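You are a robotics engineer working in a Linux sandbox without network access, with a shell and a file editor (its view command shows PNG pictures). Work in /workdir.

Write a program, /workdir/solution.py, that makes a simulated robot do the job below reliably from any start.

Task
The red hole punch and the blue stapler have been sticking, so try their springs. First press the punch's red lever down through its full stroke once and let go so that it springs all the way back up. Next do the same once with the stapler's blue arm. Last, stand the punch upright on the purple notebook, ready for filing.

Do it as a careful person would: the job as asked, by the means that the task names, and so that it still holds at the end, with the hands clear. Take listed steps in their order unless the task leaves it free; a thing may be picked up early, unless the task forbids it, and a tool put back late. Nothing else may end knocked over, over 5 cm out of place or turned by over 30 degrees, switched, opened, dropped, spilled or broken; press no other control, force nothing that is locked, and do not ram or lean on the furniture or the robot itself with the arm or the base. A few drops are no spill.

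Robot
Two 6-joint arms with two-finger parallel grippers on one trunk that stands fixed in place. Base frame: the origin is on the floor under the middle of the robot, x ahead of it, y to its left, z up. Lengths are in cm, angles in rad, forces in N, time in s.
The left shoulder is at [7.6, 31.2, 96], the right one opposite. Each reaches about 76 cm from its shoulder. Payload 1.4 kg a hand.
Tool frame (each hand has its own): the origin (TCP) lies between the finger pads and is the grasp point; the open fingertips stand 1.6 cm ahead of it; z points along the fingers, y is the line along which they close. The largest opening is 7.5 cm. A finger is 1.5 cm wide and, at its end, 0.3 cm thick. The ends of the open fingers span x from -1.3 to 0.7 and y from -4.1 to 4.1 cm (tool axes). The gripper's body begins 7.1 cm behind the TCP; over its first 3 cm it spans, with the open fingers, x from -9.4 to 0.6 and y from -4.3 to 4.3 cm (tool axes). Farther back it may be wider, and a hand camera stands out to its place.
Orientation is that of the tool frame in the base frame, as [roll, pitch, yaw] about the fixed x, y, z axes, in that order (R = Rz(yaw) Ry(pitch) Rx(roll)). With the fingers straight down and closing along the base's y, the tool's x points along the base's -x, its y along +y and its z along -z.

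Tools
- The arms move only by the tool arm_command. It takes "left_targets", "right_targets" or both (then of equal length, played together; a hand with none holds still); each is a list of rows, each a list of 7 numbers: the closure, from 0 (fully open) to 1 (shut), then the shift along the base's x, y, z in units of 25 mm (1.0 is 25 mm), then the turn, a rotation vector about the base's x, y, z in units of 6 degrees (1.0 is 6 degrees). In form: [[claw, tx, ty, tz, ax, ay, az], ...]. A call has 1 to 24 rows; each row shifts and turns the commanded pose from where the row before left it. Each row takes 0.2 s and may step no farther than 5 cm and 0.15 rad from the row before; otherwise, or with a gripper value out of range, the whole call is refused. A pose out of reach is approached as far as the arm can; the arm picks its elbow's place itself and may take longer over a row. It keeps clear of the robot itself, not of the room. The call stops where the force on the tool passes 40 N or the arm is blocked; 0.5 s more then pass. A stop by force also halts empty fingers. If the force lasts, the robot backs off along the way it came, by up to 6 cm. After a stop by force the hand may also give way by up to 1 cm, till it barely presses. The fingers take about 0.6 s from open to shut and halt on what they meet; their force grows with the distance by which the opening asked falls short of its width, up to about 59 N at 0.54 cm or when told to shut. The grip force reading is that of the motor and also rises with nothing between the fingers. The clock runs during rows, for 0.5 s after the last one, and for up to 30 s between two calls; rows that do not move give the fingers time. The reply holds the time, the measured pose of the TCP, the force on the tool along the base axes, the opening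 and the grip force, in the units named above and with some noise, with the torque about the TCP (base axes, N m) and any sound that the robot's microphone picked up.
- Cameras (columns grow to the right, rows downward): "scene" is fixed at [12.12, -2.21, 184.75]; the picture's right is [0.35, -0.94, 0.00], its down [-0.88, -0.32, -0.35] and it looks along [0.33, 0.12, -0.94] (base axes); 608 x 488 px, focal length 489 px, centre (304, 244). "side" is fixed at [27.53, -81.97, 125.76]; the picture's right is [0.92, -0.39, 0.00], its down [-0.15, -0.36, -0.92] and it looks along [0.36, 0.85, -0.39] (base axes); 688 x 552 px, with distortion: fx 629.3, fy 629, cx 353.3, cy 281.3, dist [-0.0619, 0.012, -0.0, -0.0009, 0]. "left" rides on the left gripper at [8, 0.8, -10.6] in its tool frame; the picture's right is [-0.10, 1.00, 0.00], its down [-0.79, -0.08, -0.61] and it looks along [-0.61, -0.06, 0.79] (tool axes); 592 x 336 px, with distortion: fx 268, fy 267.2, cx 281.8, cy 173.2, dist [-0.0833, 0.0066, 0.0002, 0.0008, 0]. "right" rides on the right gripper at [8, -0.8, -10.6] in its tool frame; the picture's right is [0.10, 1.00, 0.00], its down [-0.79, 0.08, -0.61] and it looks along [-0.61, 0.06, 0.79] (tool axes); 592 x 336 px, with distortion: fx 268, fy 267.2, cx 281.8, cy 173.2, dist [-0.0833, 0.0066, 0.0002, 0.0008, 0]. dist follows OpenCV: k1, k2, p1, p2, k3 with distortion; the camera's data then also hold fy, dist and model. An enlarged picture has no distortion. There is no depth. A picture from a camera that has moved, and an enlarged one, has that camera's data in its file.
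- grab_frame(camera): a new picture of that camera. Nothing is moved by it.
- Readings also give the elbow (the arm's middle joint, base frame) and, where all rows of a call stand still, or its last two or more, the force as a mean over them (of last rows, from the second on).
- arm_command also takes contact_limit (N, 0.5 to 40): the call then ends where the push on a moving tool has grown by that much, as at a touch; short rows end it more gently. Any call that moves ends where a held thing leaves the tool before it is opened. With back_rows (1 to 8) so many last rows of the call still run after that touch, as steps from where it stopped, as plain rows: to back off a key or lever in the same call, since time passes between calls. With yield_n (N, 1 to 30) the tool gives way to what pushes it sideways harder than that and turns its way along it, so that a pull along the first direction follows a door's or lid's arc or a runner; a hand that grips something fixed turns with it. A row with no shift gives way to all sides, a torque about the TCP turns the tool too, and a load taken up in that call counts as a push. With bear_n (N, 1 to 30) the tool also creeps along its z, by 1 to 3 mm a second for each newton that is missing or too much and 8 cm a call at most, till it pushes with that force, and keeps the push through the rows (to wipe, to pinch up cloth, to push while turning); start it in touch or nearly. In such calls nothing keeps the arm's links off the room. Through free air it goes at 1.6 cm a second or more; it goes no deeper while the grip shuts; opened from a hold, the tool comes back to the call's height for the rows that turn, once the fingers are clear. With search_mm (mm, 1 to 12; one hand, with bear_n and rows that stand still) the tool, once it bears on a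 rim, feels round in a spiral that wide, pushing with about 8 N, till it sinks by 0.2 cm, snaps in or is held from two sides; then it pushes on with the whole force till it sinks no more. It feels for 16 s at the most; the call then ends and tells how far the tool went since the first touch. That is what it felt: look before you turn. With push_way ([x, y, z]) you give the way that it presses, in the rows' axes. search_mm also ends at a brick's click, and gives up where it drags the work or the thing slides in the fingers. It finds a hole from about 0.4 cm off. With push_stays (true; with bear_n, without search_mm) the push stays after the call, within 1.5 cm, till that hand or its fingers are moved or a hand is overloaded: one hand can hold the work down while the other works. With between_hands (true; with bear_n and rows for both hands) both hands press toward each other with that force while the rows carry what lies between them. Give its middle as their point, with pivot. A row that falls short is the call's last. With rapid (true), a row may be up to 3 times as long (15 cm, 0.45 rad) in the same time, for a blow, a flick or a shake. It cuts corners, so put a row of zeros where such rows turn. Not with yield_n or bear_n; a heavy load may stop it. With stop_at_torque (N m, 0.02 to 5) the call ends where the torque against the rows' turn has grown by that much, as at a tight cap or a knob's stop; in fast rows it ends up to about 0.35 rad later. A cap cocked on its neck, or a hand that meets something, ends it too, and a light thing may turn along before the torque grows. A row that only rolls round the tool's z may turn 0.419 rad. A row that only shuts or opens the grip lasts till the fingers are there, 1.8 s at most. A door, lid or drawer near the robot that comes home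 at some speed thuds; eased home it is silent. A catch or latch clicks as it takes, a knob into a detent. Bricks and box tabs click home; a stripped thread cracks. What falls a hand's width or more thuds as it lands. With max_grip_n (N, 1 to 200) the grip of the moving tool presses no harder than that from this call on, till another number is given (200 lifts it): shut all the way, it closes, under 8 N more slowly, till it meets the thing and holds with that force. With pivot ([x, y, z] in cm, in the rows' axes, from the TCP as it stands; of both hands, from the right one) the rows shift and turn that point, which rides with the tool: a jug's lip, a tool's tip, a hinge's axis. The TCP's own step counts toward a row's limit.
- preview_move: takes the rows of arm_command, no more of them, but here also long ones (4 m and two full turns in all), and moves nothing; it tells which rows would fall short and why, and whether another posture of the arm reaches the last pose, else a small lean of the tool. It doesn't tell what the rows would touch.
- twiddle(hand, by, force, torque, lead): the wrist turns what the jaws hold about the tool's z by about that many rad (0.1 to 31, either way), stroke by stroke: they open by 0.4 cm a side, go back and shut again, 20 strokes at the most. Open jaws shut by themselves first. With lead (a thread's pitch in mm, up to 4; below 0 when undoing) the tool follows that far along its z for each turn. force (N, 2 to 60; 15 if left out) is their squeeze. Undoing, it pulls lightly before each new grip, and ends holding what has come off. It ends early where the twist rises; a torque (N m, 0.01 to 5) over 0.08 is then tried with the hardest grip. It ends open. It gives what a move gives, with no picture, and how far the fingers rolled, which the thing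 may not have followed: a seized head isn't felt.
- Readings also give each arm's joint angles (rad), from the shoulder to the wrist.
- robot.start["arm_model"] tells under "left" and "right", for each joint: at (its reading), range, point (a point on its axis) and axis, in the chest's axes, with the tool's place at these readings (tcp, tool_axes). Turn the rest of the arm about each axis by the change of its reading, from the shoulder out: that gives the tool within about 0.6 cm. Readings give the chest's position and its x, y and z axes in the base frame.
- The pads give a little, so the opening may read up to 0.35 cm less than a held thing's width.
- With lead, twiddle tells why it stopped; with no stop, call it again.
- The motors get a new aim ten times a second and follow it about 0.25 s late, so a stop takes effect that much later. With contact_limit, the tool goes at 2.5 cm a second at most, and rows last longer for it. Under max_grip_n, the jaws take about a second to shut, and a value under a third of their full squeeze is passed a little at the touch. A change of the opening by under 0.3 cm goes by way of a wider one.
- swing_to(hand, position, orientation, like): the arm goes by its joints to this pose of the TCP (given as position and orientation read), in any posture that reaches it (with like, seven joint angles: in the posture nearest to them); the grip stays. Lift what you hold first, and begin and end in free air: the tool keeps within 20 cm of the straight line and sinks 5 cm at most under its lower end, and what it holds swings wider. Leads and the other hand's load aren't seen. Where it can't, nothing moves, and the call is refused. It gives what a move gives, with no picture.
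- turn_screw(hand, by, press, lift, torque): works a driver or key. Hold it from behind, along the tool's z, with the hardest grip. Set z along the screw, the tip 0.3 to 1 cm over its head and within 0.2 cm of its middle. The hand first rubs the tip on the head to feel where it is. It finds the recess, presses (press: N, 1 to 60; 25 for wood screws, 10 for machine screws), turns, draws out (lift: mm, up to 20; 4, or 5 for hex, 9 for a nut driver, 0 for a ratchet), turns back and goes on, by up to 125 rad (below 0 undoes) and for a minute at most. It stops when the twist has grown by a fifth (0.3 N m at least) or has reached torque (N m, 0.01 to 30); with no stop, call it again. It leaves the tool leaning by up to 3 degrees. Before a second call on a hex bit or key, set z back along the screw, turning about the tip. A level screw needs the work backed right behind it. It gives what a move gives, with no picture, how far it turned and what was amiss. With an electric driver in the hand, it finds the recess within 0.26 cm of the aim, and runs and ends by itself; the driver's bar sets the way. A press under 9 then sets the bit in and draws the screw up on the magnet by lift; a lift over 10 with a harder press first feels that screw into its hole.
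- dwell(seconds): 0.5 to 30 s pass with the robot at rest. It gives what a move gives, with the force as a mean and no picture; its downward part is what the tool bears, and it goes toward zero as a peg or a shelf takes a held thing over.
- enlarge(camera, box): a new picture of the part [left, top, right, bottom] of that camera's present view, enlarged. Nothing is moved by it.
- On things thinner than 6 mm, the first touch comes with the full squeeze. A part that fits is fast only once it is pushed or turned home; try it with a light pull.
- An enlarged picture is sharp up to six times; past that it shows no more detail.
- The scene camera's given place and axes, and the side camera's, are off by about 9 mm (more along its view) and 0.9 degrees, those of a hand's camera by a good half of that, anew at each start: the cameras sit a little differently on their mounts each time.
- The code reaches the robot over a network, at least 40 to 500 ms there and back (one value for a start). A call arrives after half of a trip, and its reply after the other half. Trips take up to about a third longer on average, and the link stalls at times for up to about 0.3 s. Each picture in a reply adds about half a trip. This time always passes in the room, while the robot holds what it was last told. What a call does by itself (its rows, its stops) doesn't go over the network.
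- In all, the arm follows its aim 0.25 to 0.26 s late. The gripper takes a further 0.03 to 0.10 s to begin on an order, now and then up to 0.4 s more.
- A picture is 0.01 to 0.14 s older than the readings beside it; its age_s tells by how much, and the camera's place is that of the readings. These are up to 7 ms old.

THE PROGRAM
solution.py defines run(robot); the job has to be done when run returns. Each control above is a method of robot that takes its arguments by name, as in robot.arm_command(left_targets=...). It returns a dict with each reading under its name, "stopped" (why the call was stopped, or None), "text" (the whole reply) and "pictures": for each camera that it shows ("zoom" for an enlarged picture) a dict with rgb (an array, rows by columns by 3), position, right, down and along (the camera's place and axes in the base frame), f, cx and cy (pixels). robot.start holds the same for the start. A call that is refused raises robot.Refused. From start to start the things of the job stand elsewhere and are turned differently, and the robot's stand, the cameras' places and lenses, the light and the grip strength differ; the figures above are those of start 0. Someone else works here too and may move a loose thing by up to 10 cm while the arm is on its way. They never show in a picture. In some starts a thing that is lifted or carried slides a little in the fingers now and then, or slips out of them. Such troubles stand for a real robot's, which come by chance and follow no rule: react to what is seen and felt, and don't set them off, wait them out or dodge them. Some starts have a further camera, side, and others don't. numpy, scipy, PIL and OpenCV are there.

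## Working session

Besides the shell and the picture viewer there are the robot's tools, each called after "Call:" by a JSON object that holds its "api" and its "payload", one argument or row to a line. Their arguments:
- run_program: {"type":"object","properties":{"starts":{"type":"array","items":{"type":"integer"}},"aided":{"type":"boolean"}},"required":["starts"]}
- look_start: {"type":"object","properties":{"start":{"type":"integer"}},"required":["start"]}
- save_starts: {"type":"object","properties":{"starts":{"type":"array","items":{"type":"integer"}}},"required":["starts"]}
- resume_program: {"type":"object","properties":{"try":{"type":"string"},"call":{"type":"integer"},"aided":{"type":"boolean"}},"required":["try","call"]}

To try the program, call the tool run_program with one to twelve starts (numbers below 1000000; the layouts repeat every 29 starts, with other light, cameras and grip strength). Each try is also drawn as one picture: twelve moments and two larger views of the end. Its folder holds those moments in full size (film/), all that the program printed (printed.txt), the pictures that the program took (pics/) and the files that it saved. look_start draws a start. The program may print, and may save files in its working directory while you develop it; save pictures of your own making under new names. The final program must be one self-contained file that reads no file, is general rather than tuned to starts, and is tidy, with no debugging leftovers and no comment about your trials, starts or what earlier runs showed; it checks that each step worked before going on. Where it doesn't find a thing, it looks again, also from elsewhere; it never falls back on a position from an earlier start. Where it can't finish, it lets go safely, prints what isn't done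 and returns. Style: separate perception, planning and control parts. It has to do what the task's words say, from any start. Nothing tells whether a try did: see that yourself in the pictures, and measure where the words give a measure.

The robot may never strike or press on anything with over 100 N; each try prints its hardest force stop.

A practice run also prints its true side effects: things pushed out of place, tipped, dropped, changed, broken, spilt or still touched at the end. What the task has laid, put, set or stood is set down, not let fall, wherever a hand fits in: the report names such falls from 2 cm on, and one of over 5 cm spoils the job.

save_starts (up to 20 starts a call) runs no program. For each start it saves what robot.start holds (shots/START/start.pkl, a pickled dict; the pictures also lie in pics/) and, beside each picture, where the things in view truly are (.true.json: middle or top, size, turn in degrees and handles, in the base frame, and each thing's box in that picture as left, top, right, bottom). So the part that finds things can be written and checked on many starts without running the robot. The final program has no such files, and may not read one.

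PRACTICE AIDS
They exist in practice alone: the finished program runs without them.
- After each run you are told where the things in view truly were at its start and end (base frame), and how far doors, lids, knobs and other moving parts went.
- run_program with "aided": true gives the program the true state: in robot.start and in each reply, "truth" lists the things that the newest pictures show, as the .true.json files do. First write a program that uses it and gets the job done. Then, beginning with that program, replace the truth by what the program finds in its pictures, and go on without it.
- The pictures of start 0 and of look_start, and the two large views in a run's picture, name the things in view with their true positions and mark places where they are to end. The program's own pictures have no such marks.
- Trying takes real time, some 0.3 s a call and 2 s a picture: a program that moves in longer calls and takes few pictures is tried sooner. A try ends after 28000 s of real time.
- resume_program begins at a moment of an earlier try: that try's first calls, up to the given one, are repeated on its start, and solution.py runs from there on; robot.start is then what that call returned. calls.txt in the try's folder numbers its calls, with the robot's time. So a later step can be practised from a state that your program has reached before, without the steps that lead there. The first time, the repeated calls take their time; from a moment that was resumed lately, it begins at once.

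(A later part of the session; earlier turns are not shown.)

View /workdir/dev/m1.png

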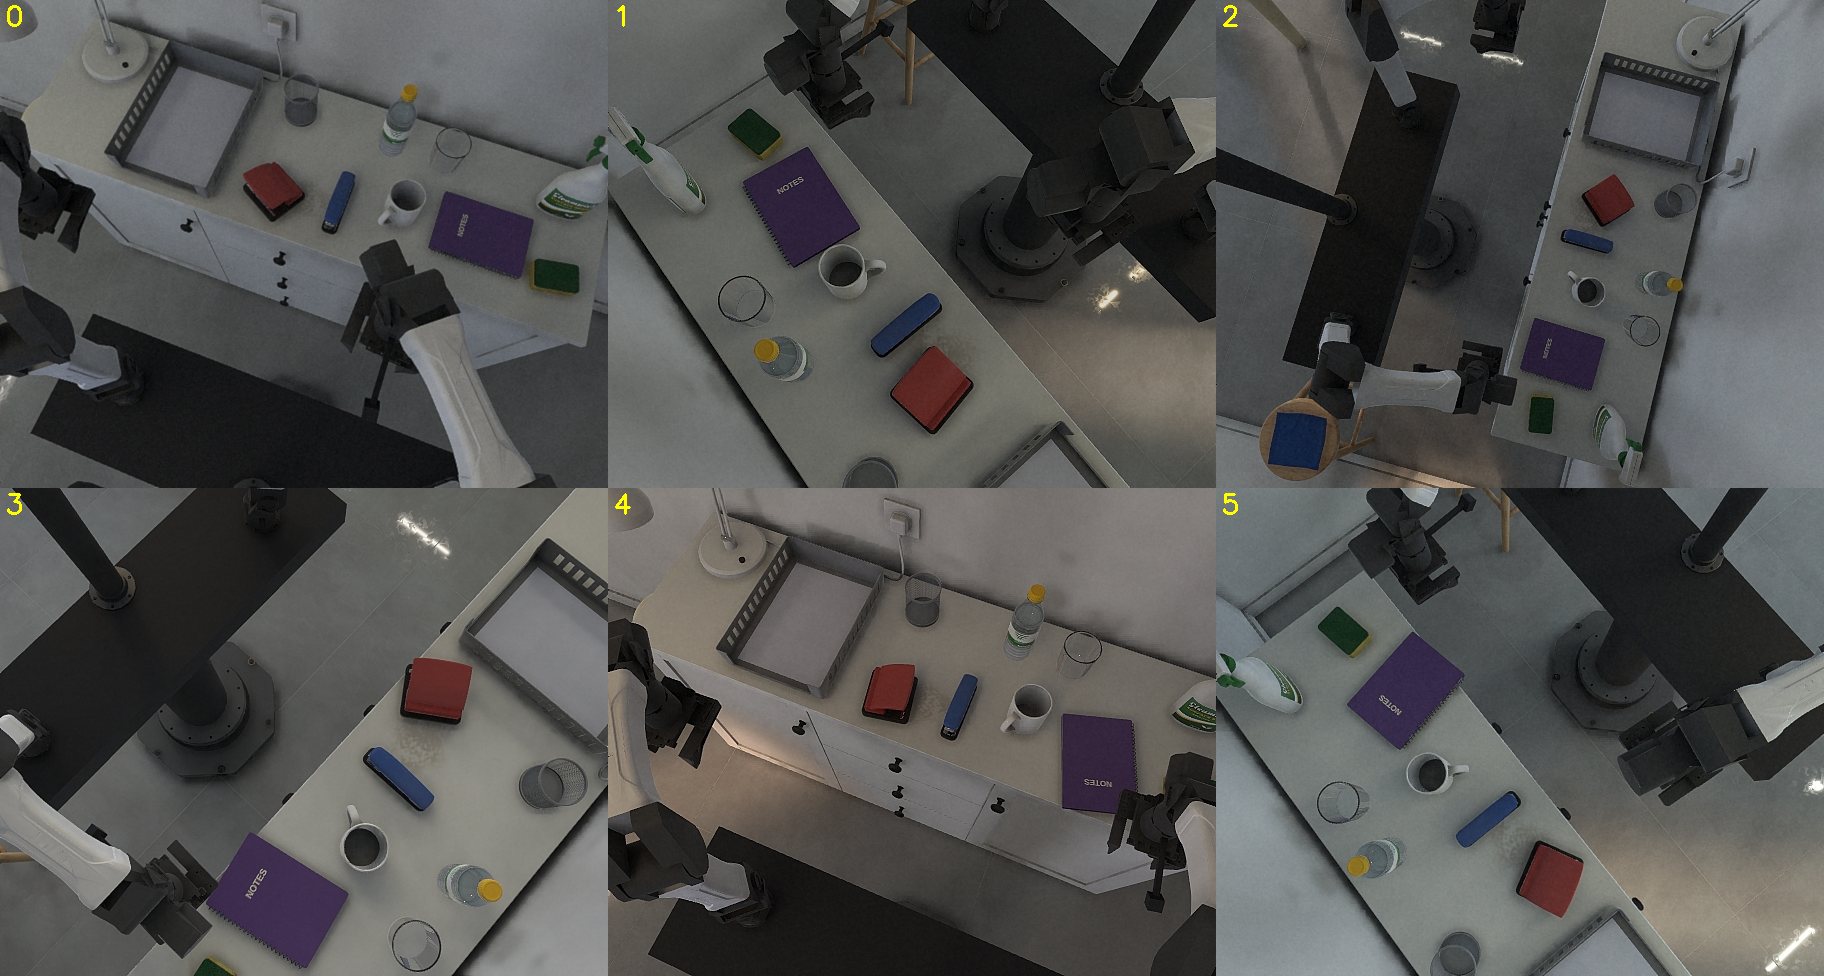

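View /workdir/dev/m2.png

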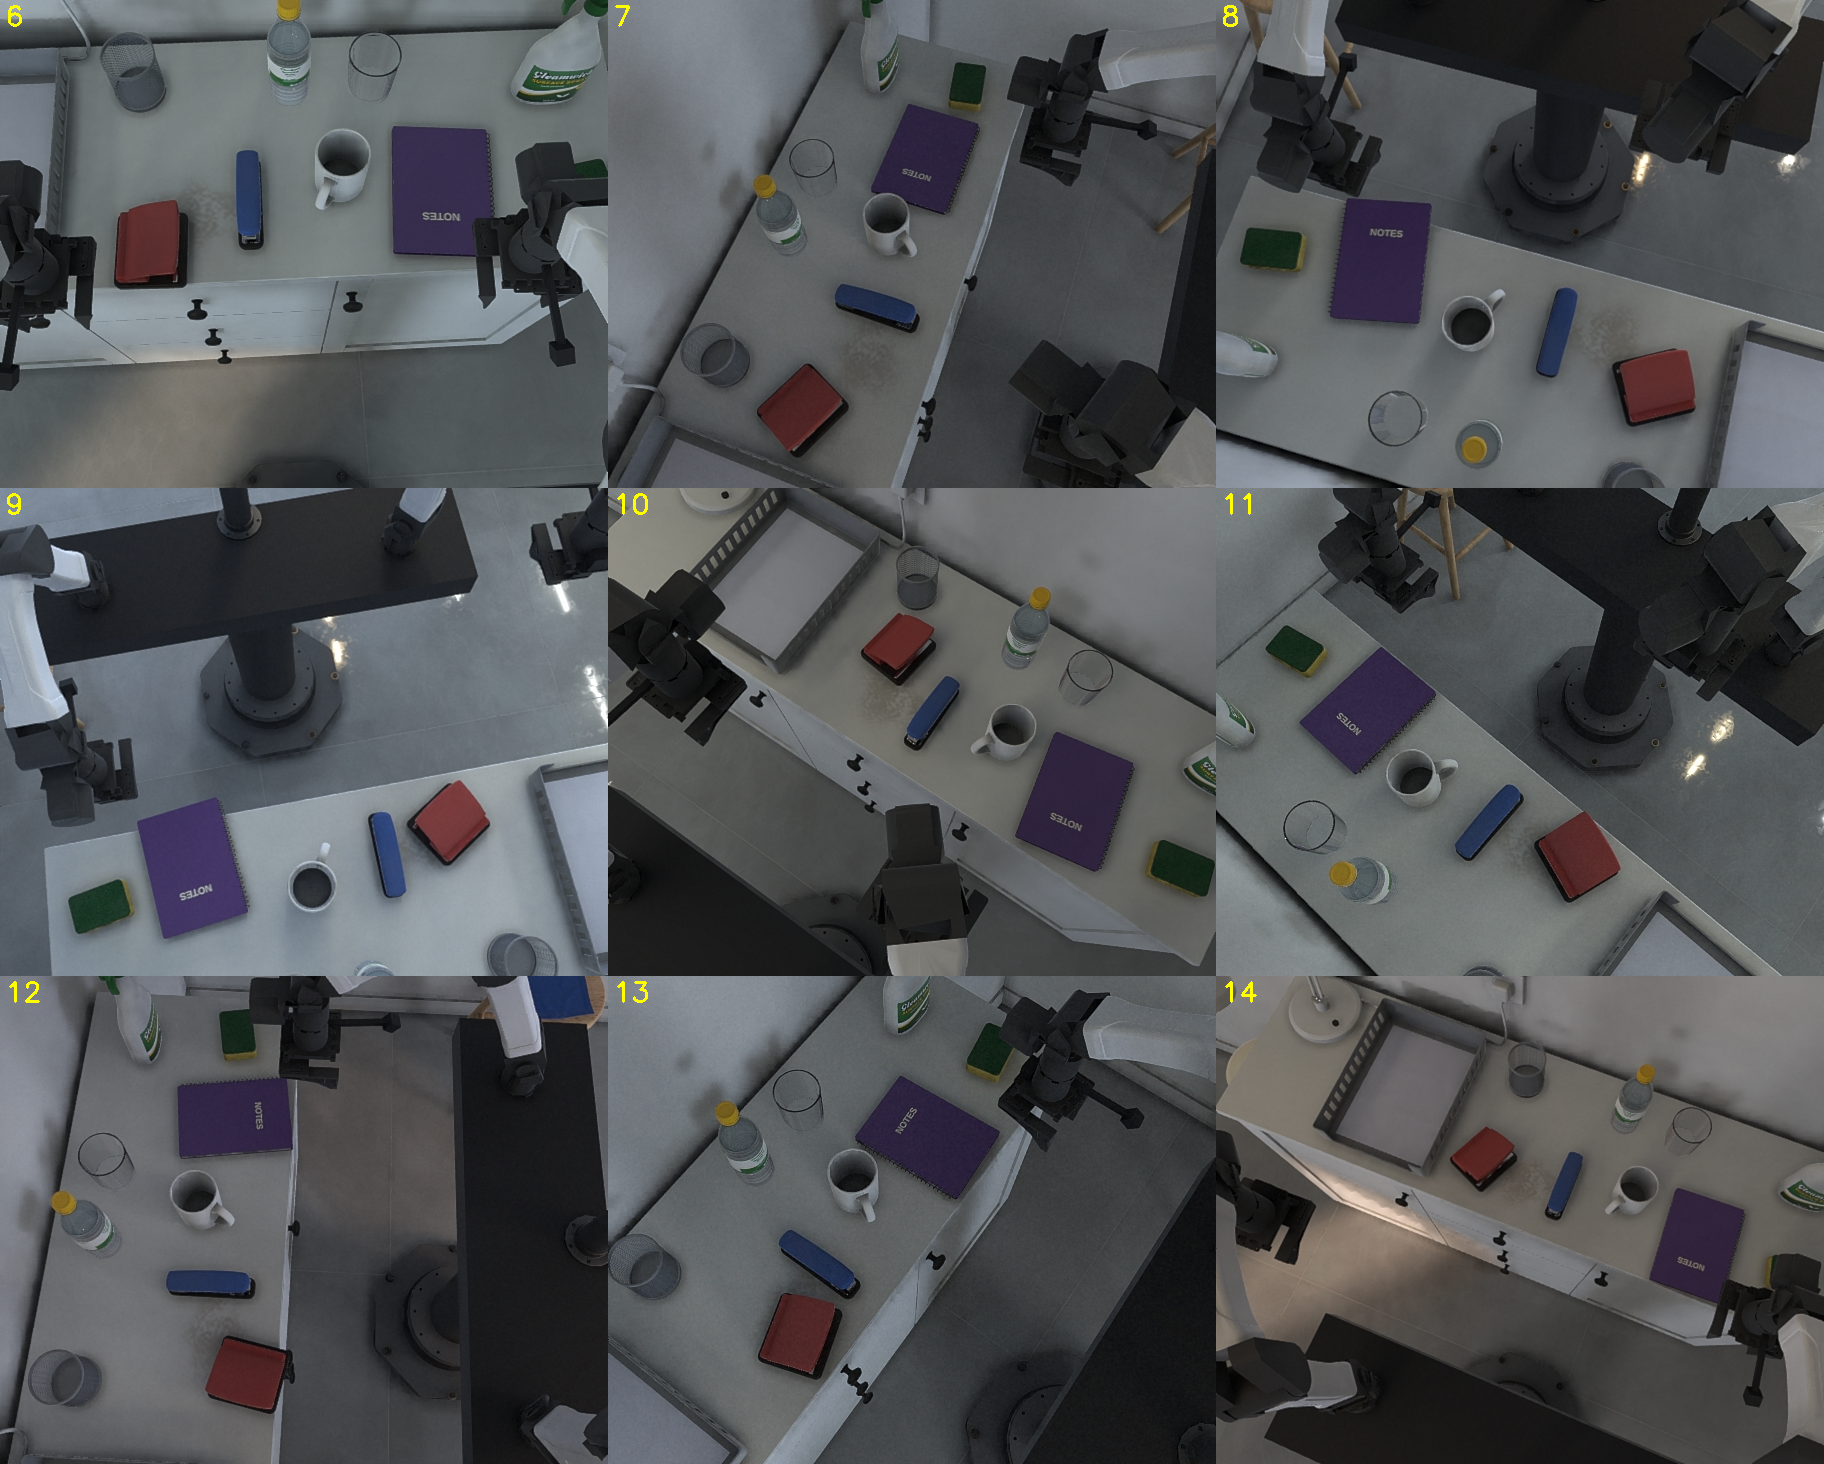

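```bash
cd /workdir; python3 -c "
import pickle,json
for i in range(15):
    s=pickle.load(open(f'shots/{i}/start.pkl','rb'))
    t=json.load(open(f'shots/{i}/pics/000_scene.true.json'))
    print('==',i,list(s['pictures']),s['chest position'],s['left_position'],s['right_position'],s['left_orientation'],s['right_orientation'], s['pictures']['scene']['position'],s['pictures']['scene']['f'], s['pictures'].get('side',{}).get('position'))
    for th in t['things']:
        print('   ',{k:v for k,v in th.items() if k not in('box','moves','tilt','now')})
" | sed "s/'//g"
```

```text
== 0 [scene, right, left, side] [-0.0, -0.0, 96.01] [24.64, 47.58, 102.95] [24.96, -11.05, 103.23] [3.131, -0.001, -3.136] [3.14, 0.002, -3.138] [ 12.12  -2.21 184.75] 489.2 [ 27.53 -81.97 125.76]
    {name: hole punch lever, centre: [55.7, 20.6, 85.8], handles: [[53.4, 21.9, 87.2]], axis: [-0.5, -0.87, 0.0], pivot: [59.1, 18.7, 83.4], shut_open: [0.0, 16.0]}
    {name: stapler arm, centre: [59.1, 5.0, 84.1], handles: [[55.0, 5.0, 85.6]], axis: [0.0, -1.0, 0.0], pivot: [64.9, 5.0, 82.4], shut_open: [0.0, 9.0]}
    {name: hole punch, centre: [56.6, 20.1, 81.9], size: [11.5, 10.5, 3.8], yaw: -120.0, foot_top_z: [80.0, 83.8]}
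    {name: notebook, centre: [63.3, -27.9, 80.6], size: [15.5, 21.0, 1.3], yaw: 0.0, foot_top_z: [80.0, 81.3]}
    {name: mug, centre: [60.7, -8.0, 84.7], size: [11.6, 7.8, 9.5], yaw: 150.0, foot_top_z: [80.0, 89.5], handles: [[56.1, -5.3, 85.5]]}
== 1 [scene, right, left, side] [-0.02, -0.0, 96.01] [28.93, 16.82, 103.19] [39.82, -30.14, 88.43] [3.14, 0.009, 3.138] [-3.135, 0.003, -3.138] [ 68.83  23.2  175.46] 515.4 [ 10.83  68.62 117.64]
    {name: hole punch lever, centre: [62.8, 20.5, 85.8], handles: [[63.2, 17.9, 87.2]], axis: [0.99, 0.17, 0.0], pivot: [62.1, 24.3, 83.4], shut_open: [0.0, 16.0]}
    {name: stapler arm, centre: [59.1, 10.0, 84.1], handles: [[55.0, 10.0, 85.6]], axis: [0.0, -1.0, 0.0], pivot: [64.9, 10.0, 82.4], shut_open: [0.0, 9.0]}
    {name: hole punch, centre: [62.6, 21.5, 81.9], size: [11.5, 10.5, 3.8], yaw: 10.0, foot_top_z: [80.0, 83.8]}
    {name: notebook, centre: [60.7, -21.8, 80.6], size: [15.5, 21.0, 1.3], yaw: 174.0, foot_top_z: [80.0, 81.3]}
    {name: sponge, centre: [58.7, -40.0, 81.6], corners: [[60.9, -35.1, 80.3], [55.0, -36.1, 80.3], [56.5, -44.9, 81.7], [62.4, -43.9, 80.3]], top_z: 83.2}
    {name: mug, centre: [60.7, -3.0, 84.7], size: [11.6, 7.8, 9.5], yaw: 150.0, foot_top_z: [80.0, 89.5], handles: [[56.1, -0.3, 85.5]]}
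    {name: spray bottle, centre: [76.7, -38.0, 93.5], size: [11.1, 5.8, 27.0], yaw: -90.0, foot_top_z: [80.0, 107.0]}
    {name: stapler, centre: [59.0, 10.0, 81.6], size: [15.0, 3.8, 3.2], yaw: 0.0, foot_top_z: [80.0, 83.2]}
    {name: spray bottle trigger, centre: [76.7, -34.3, 102.5], handles: [[76.7, -33.6, 102.0]], axis: [-1.0, 0.0, 0.0], pivot: [76.7, -34.7, 104.8], shut_open: [0.0, 20.0]}
    {name: tumbler, centre: [78.7, -10.0, 84.6], size: [8.0, 7.8, 9.2], yaw: 0.0, foot_top_z: [80.0, 89.2]}
== 2 [scene, right, left, side] [-0.01, 0.02, 96.0] [23.98, 48.81, 103.07] [39.7, -30.02, 88.43] [3.129, 0.0, -3.136] [-3.135, 0.0, -3.135] [ 46.98  -3.86 189.78] 374.5 [-25.64 -90.84 118.02]
    {name: hole punch lever, centre: [67.4, 23.5, 85.8], handles: [[69.2, 25.4, 87.2]], axis: [-0.73, 0.68, 0.0], pivot: [64.7, 20.6, 83.4], shut_open: [0.0, 16.0]}
    {name: stapler arm, centre: [64.1, 10.0, 84.1], handles: [[60.0, 10.0, 85.6]], axis: [0.0, -1.0, 0.0], pivot: [69.9, 10.0, 82.4], shut_open: [0.0, 9.0]}
    {name: hole punch, centre: [66.7, 22.7, 81.9], size: [11.5, 10.5, 3.8], yaw: 137.0, foot_top_z: [80.0, 83.8]}
    {name: notebook, centre: [65.5, -23.1, 80.6], size: [15.5, 21.0, 1.3], yaw: 89.0, foot_top_z: [80.0, 81.3]}
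    {name: sponge, centre: [63.7, -40.0, 81.6], corners: [[65.9, -35.1, 80.3], [60.0, -36.1, 80.3], [61.5, -44.9, 81.7], [67.4, -43.9, 80.3]], top_z: 83.2}
    {name: mug, centre: [65.7, -3.0, 84.7], size: [11.6, 7.8, 9.5], yaw: 150.0, foot_top_z: [80.0, 89.5], handles: [[61.1, -0.3, 85.5]]}
    {name: spray bottle, centre: [81.7, -38.0, 93.5], size: [11.1, 5.8, 27.0], yaw: -90.0, foot_top_z: [80.0, 107.0]}
    {name: spray bottle trigger, centre: [81.7, -34.3, 102.5], handles: [[81.7, -33.6, 102.0]], axis: [-1.0, 0.0, 0.0], pivot: [81.7, -34.7, 104.8], shut_open: [0.0, 20.0]}
== 3 [scene, right, left, side] [-0.0, -0.01, 95.99] [22.42, 49.94, 103.1] [39.63, -30.05, 88.47] [3.133, -0.003, -3.138] [3.136, -0.001, -3.14] [ 54.31 -10.44 186.37] 567.0 [ 74.62 -71.18 127.54]
    {name: hole punch lever, centre: [52.8, 27.8, 85.8], handles: [[51.4, 30.0, 87.2]], axis: [-0.84, -0.55, 0.0], pivot: [55.0, 24.5, 83.4], shut_open: [0.0, 16.0]}
    {name: stapler arm, centre: [59.1, 10.0, 84.1], handles: [[55.0, 10.0, 85.6]], axis: [0.0, -1.0, 0.0], pivot: [64.9, 10.0, 82.4], shut_open: [0.0, 9.0]}
    {name: hole punch, centre: [53.4, 26.9, 81.9], size: [11.5, 10.5, 3.8], yaw: -147.0, foot_top_z: [80.0, 83.8]}
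    {name: notebook, centre: [57.3, -21.0, 80.6], size: [15.5, 21.0, 1.3], yaw: 101.0, foot_top_z: [80.0, 81.3]}
    {name: sponge, centre: [58.7, -40.0, 81.6], corners: [[60.9, -35.1, 80.3], [55.0, -36.1, 80.3], [56.5, -44.9, 81.7], [62.4, -43.9, 80.3]], top_z: 83.2}
    {name: mug, centre: [60.7, -3.0, 84.7], size: [11.6, 7.8, 9.5], yaw: 150.0, foot_top_z: [80.0, 89.5], handles: [[56.1, -0.3, 85.5]]}
    {name: spray bottle, centre: [76.7, -38.0, 93.5], size: [11.1, 5.8, 27.0], yaw: -90.0, foot_top_z: [80.0, 107.0]}
    {name: tumbler, centre: [78.7, -10.0, 84.6], size: [8.0, 7.8, 9.2], yaw: 0.0, foot_top_z: [80.0, 89.2]}
== 4 [scene, right, left, side] [0.01, 0.0, 95.99] [22.82, 48.57, 103.15] [39.59, -29.99, 88.45] [3.127, -0.004, -3.14] [-3.137, -0.007, -3.135] [ 11.64   1.17 182.52] 513.8 [ 30.27  96.83 112.56]
    {name: hole punch lever, centre: [56.3, 24.2, 85.8], handles: [[56.7, 21.6, 87.2]], axis: [0.99, 0.17, 0.0], pivot: [55.6, 28.0, 83.4], shut_open: [0.0, 16.0]}
    {name: stapler arm, centre: [59.1, 10.0, 84.1], handles: [[55.0, 10.0, 85.6]], axis: [0.0, -1.0, 0.0], pivot: [64.9, 10.0, 82.4], shut_open: [0.0, 9.0]}
    {name: hole punch, centre: [56.1, 25.2, 81.9], size: [11.5, 10.5, 3.8], yaw: 10.0, foot_top_z: [80.0, 83.8]}
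    {name: notebook, centre: [58.5, -21.6, 80.6], size: [15.5, 21.0, 1.3], yaw: 106.0, foot_top_z: [80.0, 81.3]}
    {name: sponge, centre: [58.7, -40.0, 81.6], corners: [[60.9, -35.1, 80.3], [55.0, -36.1, 80.3], [56.5, -44.9, 81.7], [62.4, -43.9, 80.3]], top_z: 83.2}
    {name: mug, centre: [60.7, -3.0, 84.7], size: [11.6, 7.8, 9.5], yaw: 150.0, foot_top_z: [80.0, 89.5], handles: [[56.1, -0.3, 85.5]]}
    {name: spray bottle, centre: [76.7, -38.0, 93.5], size: [11.1, 5.8, 27.0], yaw: -90.0, foot_top_z: [80.0, 107.0]}
    {name: spray bottle trigger, centre: [76.7, -34.3, 102.5], handles: [[76.7, -33.6, 102.0]], axis: [-1.0, 0.0, 0.0], pivot: [76.7, -34.7, 104.8], shut_open: [0.0, 20.0]}
    {name: tumbler, centre: [78.7, -10.0, 84.6], size: [8.0, 7.8, 9.2], yaw: 0.0, foot_top_z: [80.0, 89.2]}
== 5 [scene, right, left, side] [-0.01, -0.01, 95.99] [30.49, 24.97, 103.27] [39.69, -30.07, 88.49] [-3.135, 0.002, -3.14] [3.136, 0.0, -3.14] [ 55.96  16.7  183.16] 494.1 [ 44.17  87.35 116.62]
    {name: hole punch lever, centre: [61.0, 32.4, 85.8], handles: [[59.8, 34.8, 87.2]], axis: [-0.88, -0.47, 0.0], pivot: [62.8, 28.9, 83.4], shut_open: [0.0, 16.0]}
    {name: stapler arm, centre: [64.1, 15.0, 84.1], handles: [[60.0, 15.0, 85.6]], axis: [0.0, -1.0, 0.0], pivot: [69.9, 15.0, 82.4], shut_open: [0.0, 9.0]}
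    {name: hole punch, centre: [61.5, 31.5, 81.9], size: [11.5, 10.5, 3.8], yaw: -152.0, foot_top_z: [80.0, 83.8]}
    {name: notebook, centre: [61.0, -16.8, 80.6], size: [15.5, 21.0, 1.3], yaw: -79.0, foot_top_z: [80.0, 81.3]}
    {name: sponge, centre: [63.7, -35.0, 81.6], corners: [[65.9, -30.1, 80.3], [60.0, -31.1, 80.3], [61.5, -39.9, 81.7], [67.4, -38.9, 80.3]], top_z: 83.2}
    {name: mug, centre: [65.7, 2.0, 84.7], size: [11.6, 7.8, 9.5], yaw: 150.0, foot_top_z: [80.0, 89.5], handles: [[61.1, 4.7, 85.5]]}
    {name: spray bottle, centre: [81.7, -33.0, 93.5], size: [11.1, 5.8, 27.0], yaw: -90.0, foot_top_z: [80.0, 107.0]}
    {name: stapler, centre: [64.0, 15.0, 81.6], size: [15.0, 3.8, 3.2], yaw: 0.0, foot_top_z: [80.0, 83.2]}
    {name: spray bottle trigger, centre: [81.7, -29.3, 102.5], handles: [[81.7, -28.6, 102.0]], axis: [-1.0, 0.0, 0.0], pivot: [81.7, -29.7, 104.8], shut_open: [0.0, 20.0]}
== 6 [scene, right, left, side] [-0.01, 0.01, 96.01] [39.83, 30.32, 88.47] [39.68, -30.3, 88.46] [3.134, 0.003, -3.141] [-3.135, 0.0, -3.14] [ 2.0080e+01 -8.0000e-02  1.7379e+02] 670.4 [ 69.96  70.04 128.51]
    {name: hole punch lever, centre: [52.0, 18.6, 85.8], handles: [[51.9, 15.9, 87.2]], axis: [1.0, -0.03, 0.0], pivot: [52.1, 22.5, 83.4], shut_open: [0.0, 16.0]}
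    {name: stapler arm, centre: [59.1, 5.0, 84.1], handles: [[55.0, 5.0, 85.6]], axis: [0.0, -1.0, 0.0], pivot: [64.9, 5.0, 82.4], shut_open: [0.0, 9.0]}
    {name: hole punch, centre: [52.0, 19.6, 81.9], size: [11.5, 10.5, 3.8], yaw: -1.0, foot_top_z: [80.0, 83.8]}
    {name: notebook, centre: [59.6, -24.7, 80.6], size: [15.5, 21.0, 1.3], yaw: 85.0, foot_top_z: [80.0, 81.3]}
    {name: sponge, centre: [58.7, -45.0, 81.6], corners: [[60.9, -40.1, 80.3], [55.0, -41.1, 80.3], [56.5, -49.9, 81.7], [62.4, -48.9, 80.3]], top_z: 83.2}
    {name: mug, centre: [60.7, -8.0, 84.7], size: [11.6, 7.8, 9.5], yaw: 150.0, foot_top_z: [80.0, 89.5], handles: [[56.1, -5.3, 85.5]]}
    {name: blank sheet of paper, centre: [66.7, 46.0, 80.4], corners: [[81.5, 56.5, 80.4], [51.9, 56.5, 80.4], [51.9, 35.5, 80.4], [81.5, 35.5, 80.4]], top_z: 80.5, own_corners: [[51.9, 35.5, 80.4], [81.5, 35.5, 80.4], [81.5, 56.5, 80.4], [51.9, 56.5, 80.4]], lies_open: 1.0}
    {name: paper tray, centre: [66.7, 46.0, 83.2], size: [25.5, 34.5, 6.5], yaw: -90.0, foot_top_z: [80.0, 86.5]}
    {name: stapler, centre: [59.0, 5.0, 81.6], size: [15.0, 3.8, 3.2], yaw: 0.0, foot_top_z: [80.0, 83.2]}
    {name: top sideboard drawer, centre: [61.1, 15.0, 63.0], handles: [[45.5, 15.0, 66.0]], axis: [-1.0, 0.0, 0.0], shut_open: [0.0, 30.8]}
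    {name: spray bottle, centre: [76.7, -43.0, 93.5], size: [11.1, 5.8, 27.0], yaw: -90.0, foot_top_z: [80.0, 107.0]}
    {name: spray bottle trigger, centre: [76.7, -39.3, 102.5], handles: [[76.7, -38.6, 102.0]], axis: [-1.0, 0.0, 0.0], pivot: [76.7, -39.7, 104.8], shut_open: [0.0, 20.0]}
    {name: pencil pot, centre: [79.7, 22.0, 84.9], size: [8.0, 8.0, 9.8], yaw: 0.0, foot_top_z: [80.0, 89.8]}
    {name: tumbler, centre: [78.7, -15.0, 84.6], size: [8.0, 7.8, 9.2], yaw: 0.0, foot_top_z: [80.0, 89.2]}
== 7 [scene, right, left, side] [0.0, 0.01, 96.0] [27.85, 18.39, 103.31] [39.73, -29.96, 88.44] [-3.138, 0.004, 3.14] [-3.136, 0.0, -3.131] [ 47.12  32.58 180.31] 598.5 [ 43.85  82.26 123.44]
    {name: hole punch lever, centre: [68.3, 25.0, 85.8], handles: [[65.9, 26.2, 87.2]], axis: [-0.42, -0.91, 0.0], pivot: [71.8, 23.4, 83.4], shut_open: [0.0, 16.0]}
    {name: stapler arm, centre: [64.1, 5.0, 84.1], handles: [[60.0, 5.0, 85.6]], axis: [0.0, -1.0, 0.0], pivot: [69.9, 5.0, 82.4], shut_open: [0.0, 9.0]}
    {name: hole punch, centre: [69.2, 24.6, 81.9], size: [11.5, 10.5, 3.8], yaw: -115.0, foot_top_z: [80.0, 83.8]}
    {name: notebook, centre: [66.0, -27.0, 80.6], size: [15.5, 21.0, 1.3], yaw: 0.0, foot_top_z: [80.0, 81.3]}
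    {name: sponge, centre: [63.7, -45.0, 81.6], corners: [[65.9, -40.1, 80.3], [60.0, -41.1, 80.3], [61.5, -49.9, 81.7], [67.4, -48.9, 80.3]], top_z: 83.2}
    {name: mug, centre: [65.7, -8.0, 84.7], size: [11.6, 7.8, 9.5], yaw: 150.0, foot_top_z: [80.0, 89.5], handles: [[61.1, -5.3, 85.5]]}
    {name: spray bottle, centre: [81.7, -43.0, 93.5], size: [11.1, 5.8, 27.0], yaw: -90.0, foot_top_z: [80.0, 107.0]}
    {name: stapler, centre: [64.0, 5.0, 81.6], size: [15.0, 3.8, 3.2], yaw: 0.0, foot_top_z: [80.0, 83.2]}
== 8 [scene, right, left, side] [-0.0, -0.01, 96.0] [27.95, 18.17, 103.3] [39.69, -30.28, 88.44] [-3.14, 0.0, 3.138] [-3.136, 0.0, -3.142] [ 72.07   7.41 181.98] 603.9 [  6.37  73.41 119.61]
    {name: hole punch lever, centre: [62.5, 26.8, 85.8], handles: [[60.2, 25.5, 87.2]], axis: [0.48, -0.88, 0.0], pivot: [65.9, 28.7, 83.4], shut_open: [0.0, 16.0]}
    {name: stapler arm, centre: [59.1, 10.0, 84.1], handles: [[55.0, 10.0, 85.6]], axis: [0.0, -1.0, 0.0], pivot: [64.9, 10.0, 82.4], shut_open: [0.0, 9.0]}
    {name: hole punch, centre: [63.4, 27.3, 81.9], size: [11.5, 10.5, 3.8], yaw: -61.0, foot_top_z: [80.0, 83.8]}
    {name: notebook, centre: [55.2, -22.3, 80.6], size: [15.5, 21.0, 1.3], yaw: 102.0, foot_top_z: [80.0, 81.3]}
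    {name: sponge, centre: [58.7, -40.0, 81.6], corners: [[60.9, -35.1, 80.3], [55.0, -36.1, 80.3], [56.5, -44.9, 81.7], [62.4, -43.9, 80.3]], top_z: 83.2}
    {name: mug, centre: [60.7, -3.0, 84.7], size: [11.6, 7.8, 9.5], yaw: 150.0, foot_top_z: [80.0, 89.5], handles: [[56.1, -0.3, 85.5]]}
    {name: spray bottle, centre: [76.7, -38.0, 93.5], size: [11.1, 5.8, 27.0], yaw: -90.0, foot_top_z: [80.0, 107.0]}
    {name: spray bottle trigger, centre: [76.7, -34.3, 102.5], handles: [[76.7, -33.6, 102.0]], axis: [-1.0, 0.0, 0.0], pivot: [76.7, -34.7, 104.8], shut_open: [0.0, 20.0]}
    {name: stapler, centre: [59.0, 10.0, 81.6], size: [15.0, 3.8, 3.2], yaw: 0.0, foot_top_z: [80.0, 83.2]}
    {name: tumbler, centre: [78.7, -10.0, 84.6], size: [8.0, 7.8, 9.2], yaw: 0.0, foot_top_z: [80.0, 89.2]}
== 9 [scene, right, left, side] [-0.01, 0.01, 96.0] [22.65, 50.0, 103.25] [39.67, -29.98, 88.45] [3.13, 0.0, -3.14] [-3.136, 0.0, -3.133] [ 69.48   1.09 186.19] 587.7 [ 56.19 -74.69 129.84]
    {name: hole punch lever, centre: [60.0, 26.5, 85.8], handles: [[57.8, 25.1, 87.2]], axis: [0.52, -0.85, 0.0], pivot: [63.4, 28.5, 83.4], shut_open: [0.0, 16.0]}
    {name: stapler arm, centre: [64.1, 15.0, 84.1], handles: [[60.0, 15.0, 85.6]], axis: [0.0, -1.0, 0.0], pivot: [69.9, 15.0, 82.4], shut_open: [0.0, 9.0]}
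    {name: hole punch, centre: [60.9, 27.0, 81.9], size: [11.5, 10.5, 3.8], yaw: -59.0, foot_top_z: [80.0, 83.8]}
    {name: notebook, centre: [59.7, -18.8, 80.6], size: [15.5, 21.0, 1.3], yaw: -83.0, foot_top_z: [80.0, 81.3]}
    {name: sponge, centre: [63.7, -35.0, 81.6], corners: [[65.9, -30.1, 80.3], [60.0, -31.1, 80.3], [61.5, -39.9, 81.7], [67.4, -38.9, 80.3]], top_z: 83.2}
    {name: mug, centre: [65.7, 2.0, 84.7], size: [11.6, 7.8, 9.5], yaw: 150.0, foot_top_z: [80.0, 89.5], handles: [[61.1, 4.7, 85.5]]}
    {name: spray bottle, centre: [81.7, -33.0, 93.5], size: [11.1, 5.8, 27.0], yaw: -90.0, foot_top_z: [80.0, 107.0]}
    {name: spray bottle trigger, centre: [81.7, -29.3, 102.5], handles: [[81.7, -28.6, 102.0]], axis: [-1.0, 0.0, 0.0], pivot: [81.7, -29.7, 104.8], shut_open: [0.0, 20.0]}
== 10 [scene, right, left, side] [0.01, -0.01, 96.0] [30.6, 30.05, 103.15] [24.58, -11.99, 103.29] [3.133, 0.002, 3.133] [-3.142, 0.003, -3.14] [ 26.43 -12.31 177.49] 558.3 [ 69.41  72.04 127.86]
    {name: hole punch lever, centre: [66.6, 16.7, 85.8], handles: [[66.2, 14.1, 87.2]], axis: [0.99, -0.13, 0.0], pivot: [67.1, 20.6, 83.4], shut_open: [0.0, 16.0]}
    {name: stapler arm, centre: [59.1, 5.0, 84.1], handles: [[55.0, 5.0, 85.6]], axis: [0.0, -1.0, 0.0], pivot: [64.9, 5.0, 82.4], shut_open: [0.0, 9.0]}
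    {name: hole punch, centre: [66.7, 17.7, 81.9], size: [11.5, 10.5, 3.8], yaw: -7.0, foot_top_z: [80.0, 83.8]}
    {name: notebook, centre: [59.8, -25.1, 80.6], size: [15.5, 21.0, 1.3], yaw: 100.0, foot_top_z: [80.0, 81.3]}
    {name: mug, centre: [60.7, -8.0, 84.7], size: [11.6, 7.8, 9.5], yaw: 150.0, foot_top_z: [80.0, 89.5], handles: [[56.1, -5.3, 85.5]]}
== 11 [scene, right, left, side] [-0.02, -0.01, 96.0] [27.24, 19.47, 103.28] [39.78, -29.92, 88.46] [3.135, 0.003, 3.14] [-3.135, 0.002, -3.129] [ 73.47  24.36 173.65] 536.4 [ 62.49 -76.42 121.37]
    {name: hole punch lever, centre: [58.0, 25.2, 85.8], handles: [[55.5, 26.1, 87.2]], axis: [-0.33, -0.94, 0.0], pivot: [61.7, 23.9, 83.4], shut_open: [0.0, 16.0]}
    {name: stapler arm, centre: [64.1, 10.0, 84.1], handles: [[60.0, 10.0, 85.6]], axis: [0.0, -1.0, 0.0], pivot: [69.9, 10.0, 82.4], shut_open: [0.0, 9.0]}
    {name: hole punch, centre: [59.0, 24.9, 81.9], size: [11.5, 10.5, 3.8], yaw: -109.0, foot_top_z: [80.0, 83.8]}
    {name: notebook, centre: [62.8, -21.2, 80.6], size: [15.5, 21.0, 1.3], yaw: -90.0, foot_top_z: [80.0, 81.3]}
    {name: sponge, centre: [63.7, -40.0, 81.6], corners: [[65.9, -35.1, 80.3], [60.0, -36.1, 80.3], [61.5, -44.9, 81.7], [67.4, -43.9, 80.3]], top_z: 83.2}
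    {name: mug, centre: [65.7, -3.0, 84.7], size: [11.6, 7.8, 9.5], yaw: 150.0, foot_top_z: [80.0, 89.5], handles: [[61.1, -0.3, 85.5]]}
    {name: spray bottle, centre: [81.7, -38.0, 93.5], size: [11.1, 5.8, 27.0], yaw: -90.0, foot_top_z: [80.0, 107.0]}
    {name: spray bottle trigger, centre: [81.7, -34.3, 102.5], handles: [[81.7, -33.6, 102.0]], axis: [-1.0, 0.0, 0.0], pivot: [81.7, -34.7, 104.8], shut_open: [0.0, 20.0]}
== 12 [scene, right, left, side] [-0.02, 0.02, 96.01] [23.08, 49.55, 103.02] [39.75, -29.98, 88.44] [3.129, -0.003, -3.14] [-3.135, 0.002, -3.135] [ 42.77  32.09 186.33] 624.0 [ 68.26  90.7  130.09]
    {name: hole punch lever, centre: [51.6, 25.4, 85.8], handles: [[52.1, 28.0, 87.2]], axis: [-0.98, 0.2, 0.0], pivot: [50.8, 21.6, 83.4], shut_open: [0.0, 16.0]}
    {name: stapler arm, centre: [59.1, 10.0, 84.1], handles: [[55.0, 10.0, 85.6]], axis: [0.0, -1.0, 0.0], pivot: [64.9, 10.0, 82.4], shut_open: [0.0, 9.0]}
    {name: hole punch, centre: [51.4, 24.4, 81.9], size: [11.5, 10.5, 3.8], yaw: 169.0, foot_top_z: [80.0, 83.8]}
    {name: notebook, centre: [58.0, -22.8, 80.6], size: [15.5, 21.0, 1.3], yaw: 98.0, foot_top_z: [80.0, 81.3]}
    {name: sponge, centre: [58.7, -40.0, 81.6], corners: [[60.9, -35.1, 80.3], [55.0, -36.1, 80.3], [56.5, -44.9, 81.7], [62.4, -43.9, 80.3]], top_z: 83.2}
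    {name: mug, centre: [60.7, -3.0, 84.7], size: [11.6, 7.8, 9.5], yaw: 150.0, foot_top_z: [80.0, 89.5], handles: [[56.1, -0.3, 85.5]]}
    {name: spray bottle, centre: [76.7, -38.0, 93.5], size: [11.1, 5.8, 27.0], yaw: -90.0, foot_top_z: [80.0, 107.0]}
    {name: spray bottle trigger, centre: [76.7, -34.3, 102.5], handles: [[76.7, -33.6, 102.0]], axis: [-1.0, 0.0, 0.0], pivot: [76.7, -34.7, 104.8], shut_open: [0.0, 20.0]}
    {name: tumbler, centre: [78.7, -10.0, 84.6], size: [8.0, 7.8, 9.2], yaw: 0.0, foot_top_z: [80.0, 89.2]}
== 13 [scene, right, left, side] [-0.01, 0.0, 95.99] [23.15, 48.23, 103.33] [39.74, -30.06, 88.48] [3.131, 0.0, -3.138] [3.136, 0.004, 3.141] [ 29.61  24.94 185.7 ] 670.4 [ 55.66  92.54 131.1 ]
    {name: hole punch lever, centre: [53.3, 20.4, 85.8], handles: [[50.8, 19.5, 87.2]], axis: [0.32, -0.95, 0.0], pivot: [57.0, 21.6, 83.4], shut_open: [0.0, 16.0]}
    {name: stapler arm, centre: [59.1, 10.0, 84.1], handles: [[55.0, 10.0, 85.6]], axis: [0.0, -1.0, 0.0], pivot: [64.9, 10.0, 82.4], shut_open: [0.0, 9.0]}
    {name: hole punch, centre: [54.3, 20.7, 81.9], size: [11.5, 10.5, 3.8], yaw: -71.0, foot_top_z: [80.0, 83.8]}
    {name: notebook, centre: [58.6, -19.4, 80.6], size: [15.5, 21.0, 1.3], yaw: -87.0, foot_top_z: [80.0, 81.3]}
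    {name: sponge, centre: [58.7, -40.0, 81.6], corners: [[60.9, -35.1, 80.3], [55.0, -36.1, 80.3], [56.5, -44.9, 81.7], [62.4, -43.9, 80.3]], top_z: 83.2}
    {name: mug, centre: [60.7, -3.0, 84.7], size: [11.6, 7.8, 9.5], yaw: 150.0, foot_top_z: [80.0, 89.5], handles: [[56.1, -0.3, 85.5]]}
    {name: spray bottle, centre: [76.7, -38.0, 93.5], size: [11.1, 5.8, 27.0], yaw: -90.0, foot_top_z: [80.0, 107.0]}
    {name: spray bottle trigger, centre: [76.7, -34.3, 102.5], handles: [[76.7, -33.6, 102.0]], axis: [-1.0, 0.0, 0.0], pivot: [76.7, -34.7, 104.8], shut_open: [0.0, 20.0]}
    {name: tumbler, centre: [78.7, -10.0, 84.6], size: [8.0, 7.8, 9.2], yaw: 0.0, foot_top_z: [80.0, 89.2]}
== 14 [scene, right, left, side] [-0.0, 0.01, 95.98] [22.8, 49.75, 103.14] [39.76, -29.74, 88.47] [3.128, -0.003, -3.14] [3.136, 0.005, -3.131] [ 23.2    5.96 185.75] 510.4 [ -9.96  79.07 112.48]
    {name: hole punch lever, centre: [58.0, 27.6, 85.8], handles: [[56.9, 25.1, 87.2]], axis: [0.91, -0.41, 0.0], pivot: [59.6, 31.1, 83.4], shut_open: [0.0, 16.0]}
    {name: stapler arm, centre: [59.1, 10.0, 84.1], handles: [[55.0, 10.0, 85.6]], axis: [0.0, -1.0, 0.0], pivot: [64.9, 10.0, 82.4], shut_open: [0.0, 9.0]}
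    {name: hole punch, centre: [58.4, 28.5, 81.9], size: [11.5, 10.5, 3.8], yaw: -24.0, foot_top_z: [80.0, 83.8]}
    {name: notebook, centre: [57.9, -20.7, 80.6], size: [15.5, 21.0, 1.3], yaw: 92.0, foot_top_z: [80.0, 81.3]}
    {name: sponge, centre: [58.7, -40.0, 81.6], corners: [[60.9, -35.1, 80.3], [55.0, -36.1, 80.3], [56.5, -44.9, 81.7], [62.4, -43.9, 80.3]], top_z: 83.2}
    {name: mug, centre: [60.7, -3.0, 84.7], size: [11.6, 7.8, 9.5], yaw: 150.0, foot_top_z: [80.0, 89.5], handles: [[56.1, -0.3, 85.5]]}
    {name: spray bottle, centre: [76.7, -38.0, 93.5], size: [11.1, 5.8, 27.0], yaw: -90.0, foot_top_z: [80.0, 107.0]}
    {name: spray bottle trigger, centre: [76.7, -34.3, 102.5], handles: [[76.7, -33.6, 102.0]], axis: [-1.0, 0.0, 0.0], pivot: [76.7, -34.7, 104.8], shut_open: [0.0, 20.0]}
    {name: tumbler, centre: [78.7, -10.0, 84.6], size: [8.0, 7.8, 9.2], yaw: 0.0, foot_top_z: [80.0, 89.2]}
```

```bash
cd /workdir; cat > solution.py <<'E'
import numpy as np, cv2
from scipy.spatial.transform import Rotation as Rot
def run(robot):
    s=robot.start
    T={t['name']:t for t in s['truth']} if isinstance(s['truth'],list) else s['truth']
    print(s['truth'])
    for cam in ('scene','side'):
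        p=s['pictures'][cam]
        for name in ('hole punch','stapler arm'):
            c=np.array(T[name]['centre'])+[0,0,1.5 if name=='hole punch' else -1]
            d=c-p['position']; z=d@p['along']
            u=p['cx']+p['f']*(d@p['right'])/z; v=p['cy']+p['f']*(d@p['down'])/z
            h=p['f']*10/z
            r=robot.enlarge(camera=cam,box=[int(u-h),int(v-h),int(u+h),int(v+h)])
            print(r['text'][:600]); print({k:(v if k!='rgb' else v.shape) for k,v in r['pictures']['zoom'].items()})
E
```

```text
(no output)
```

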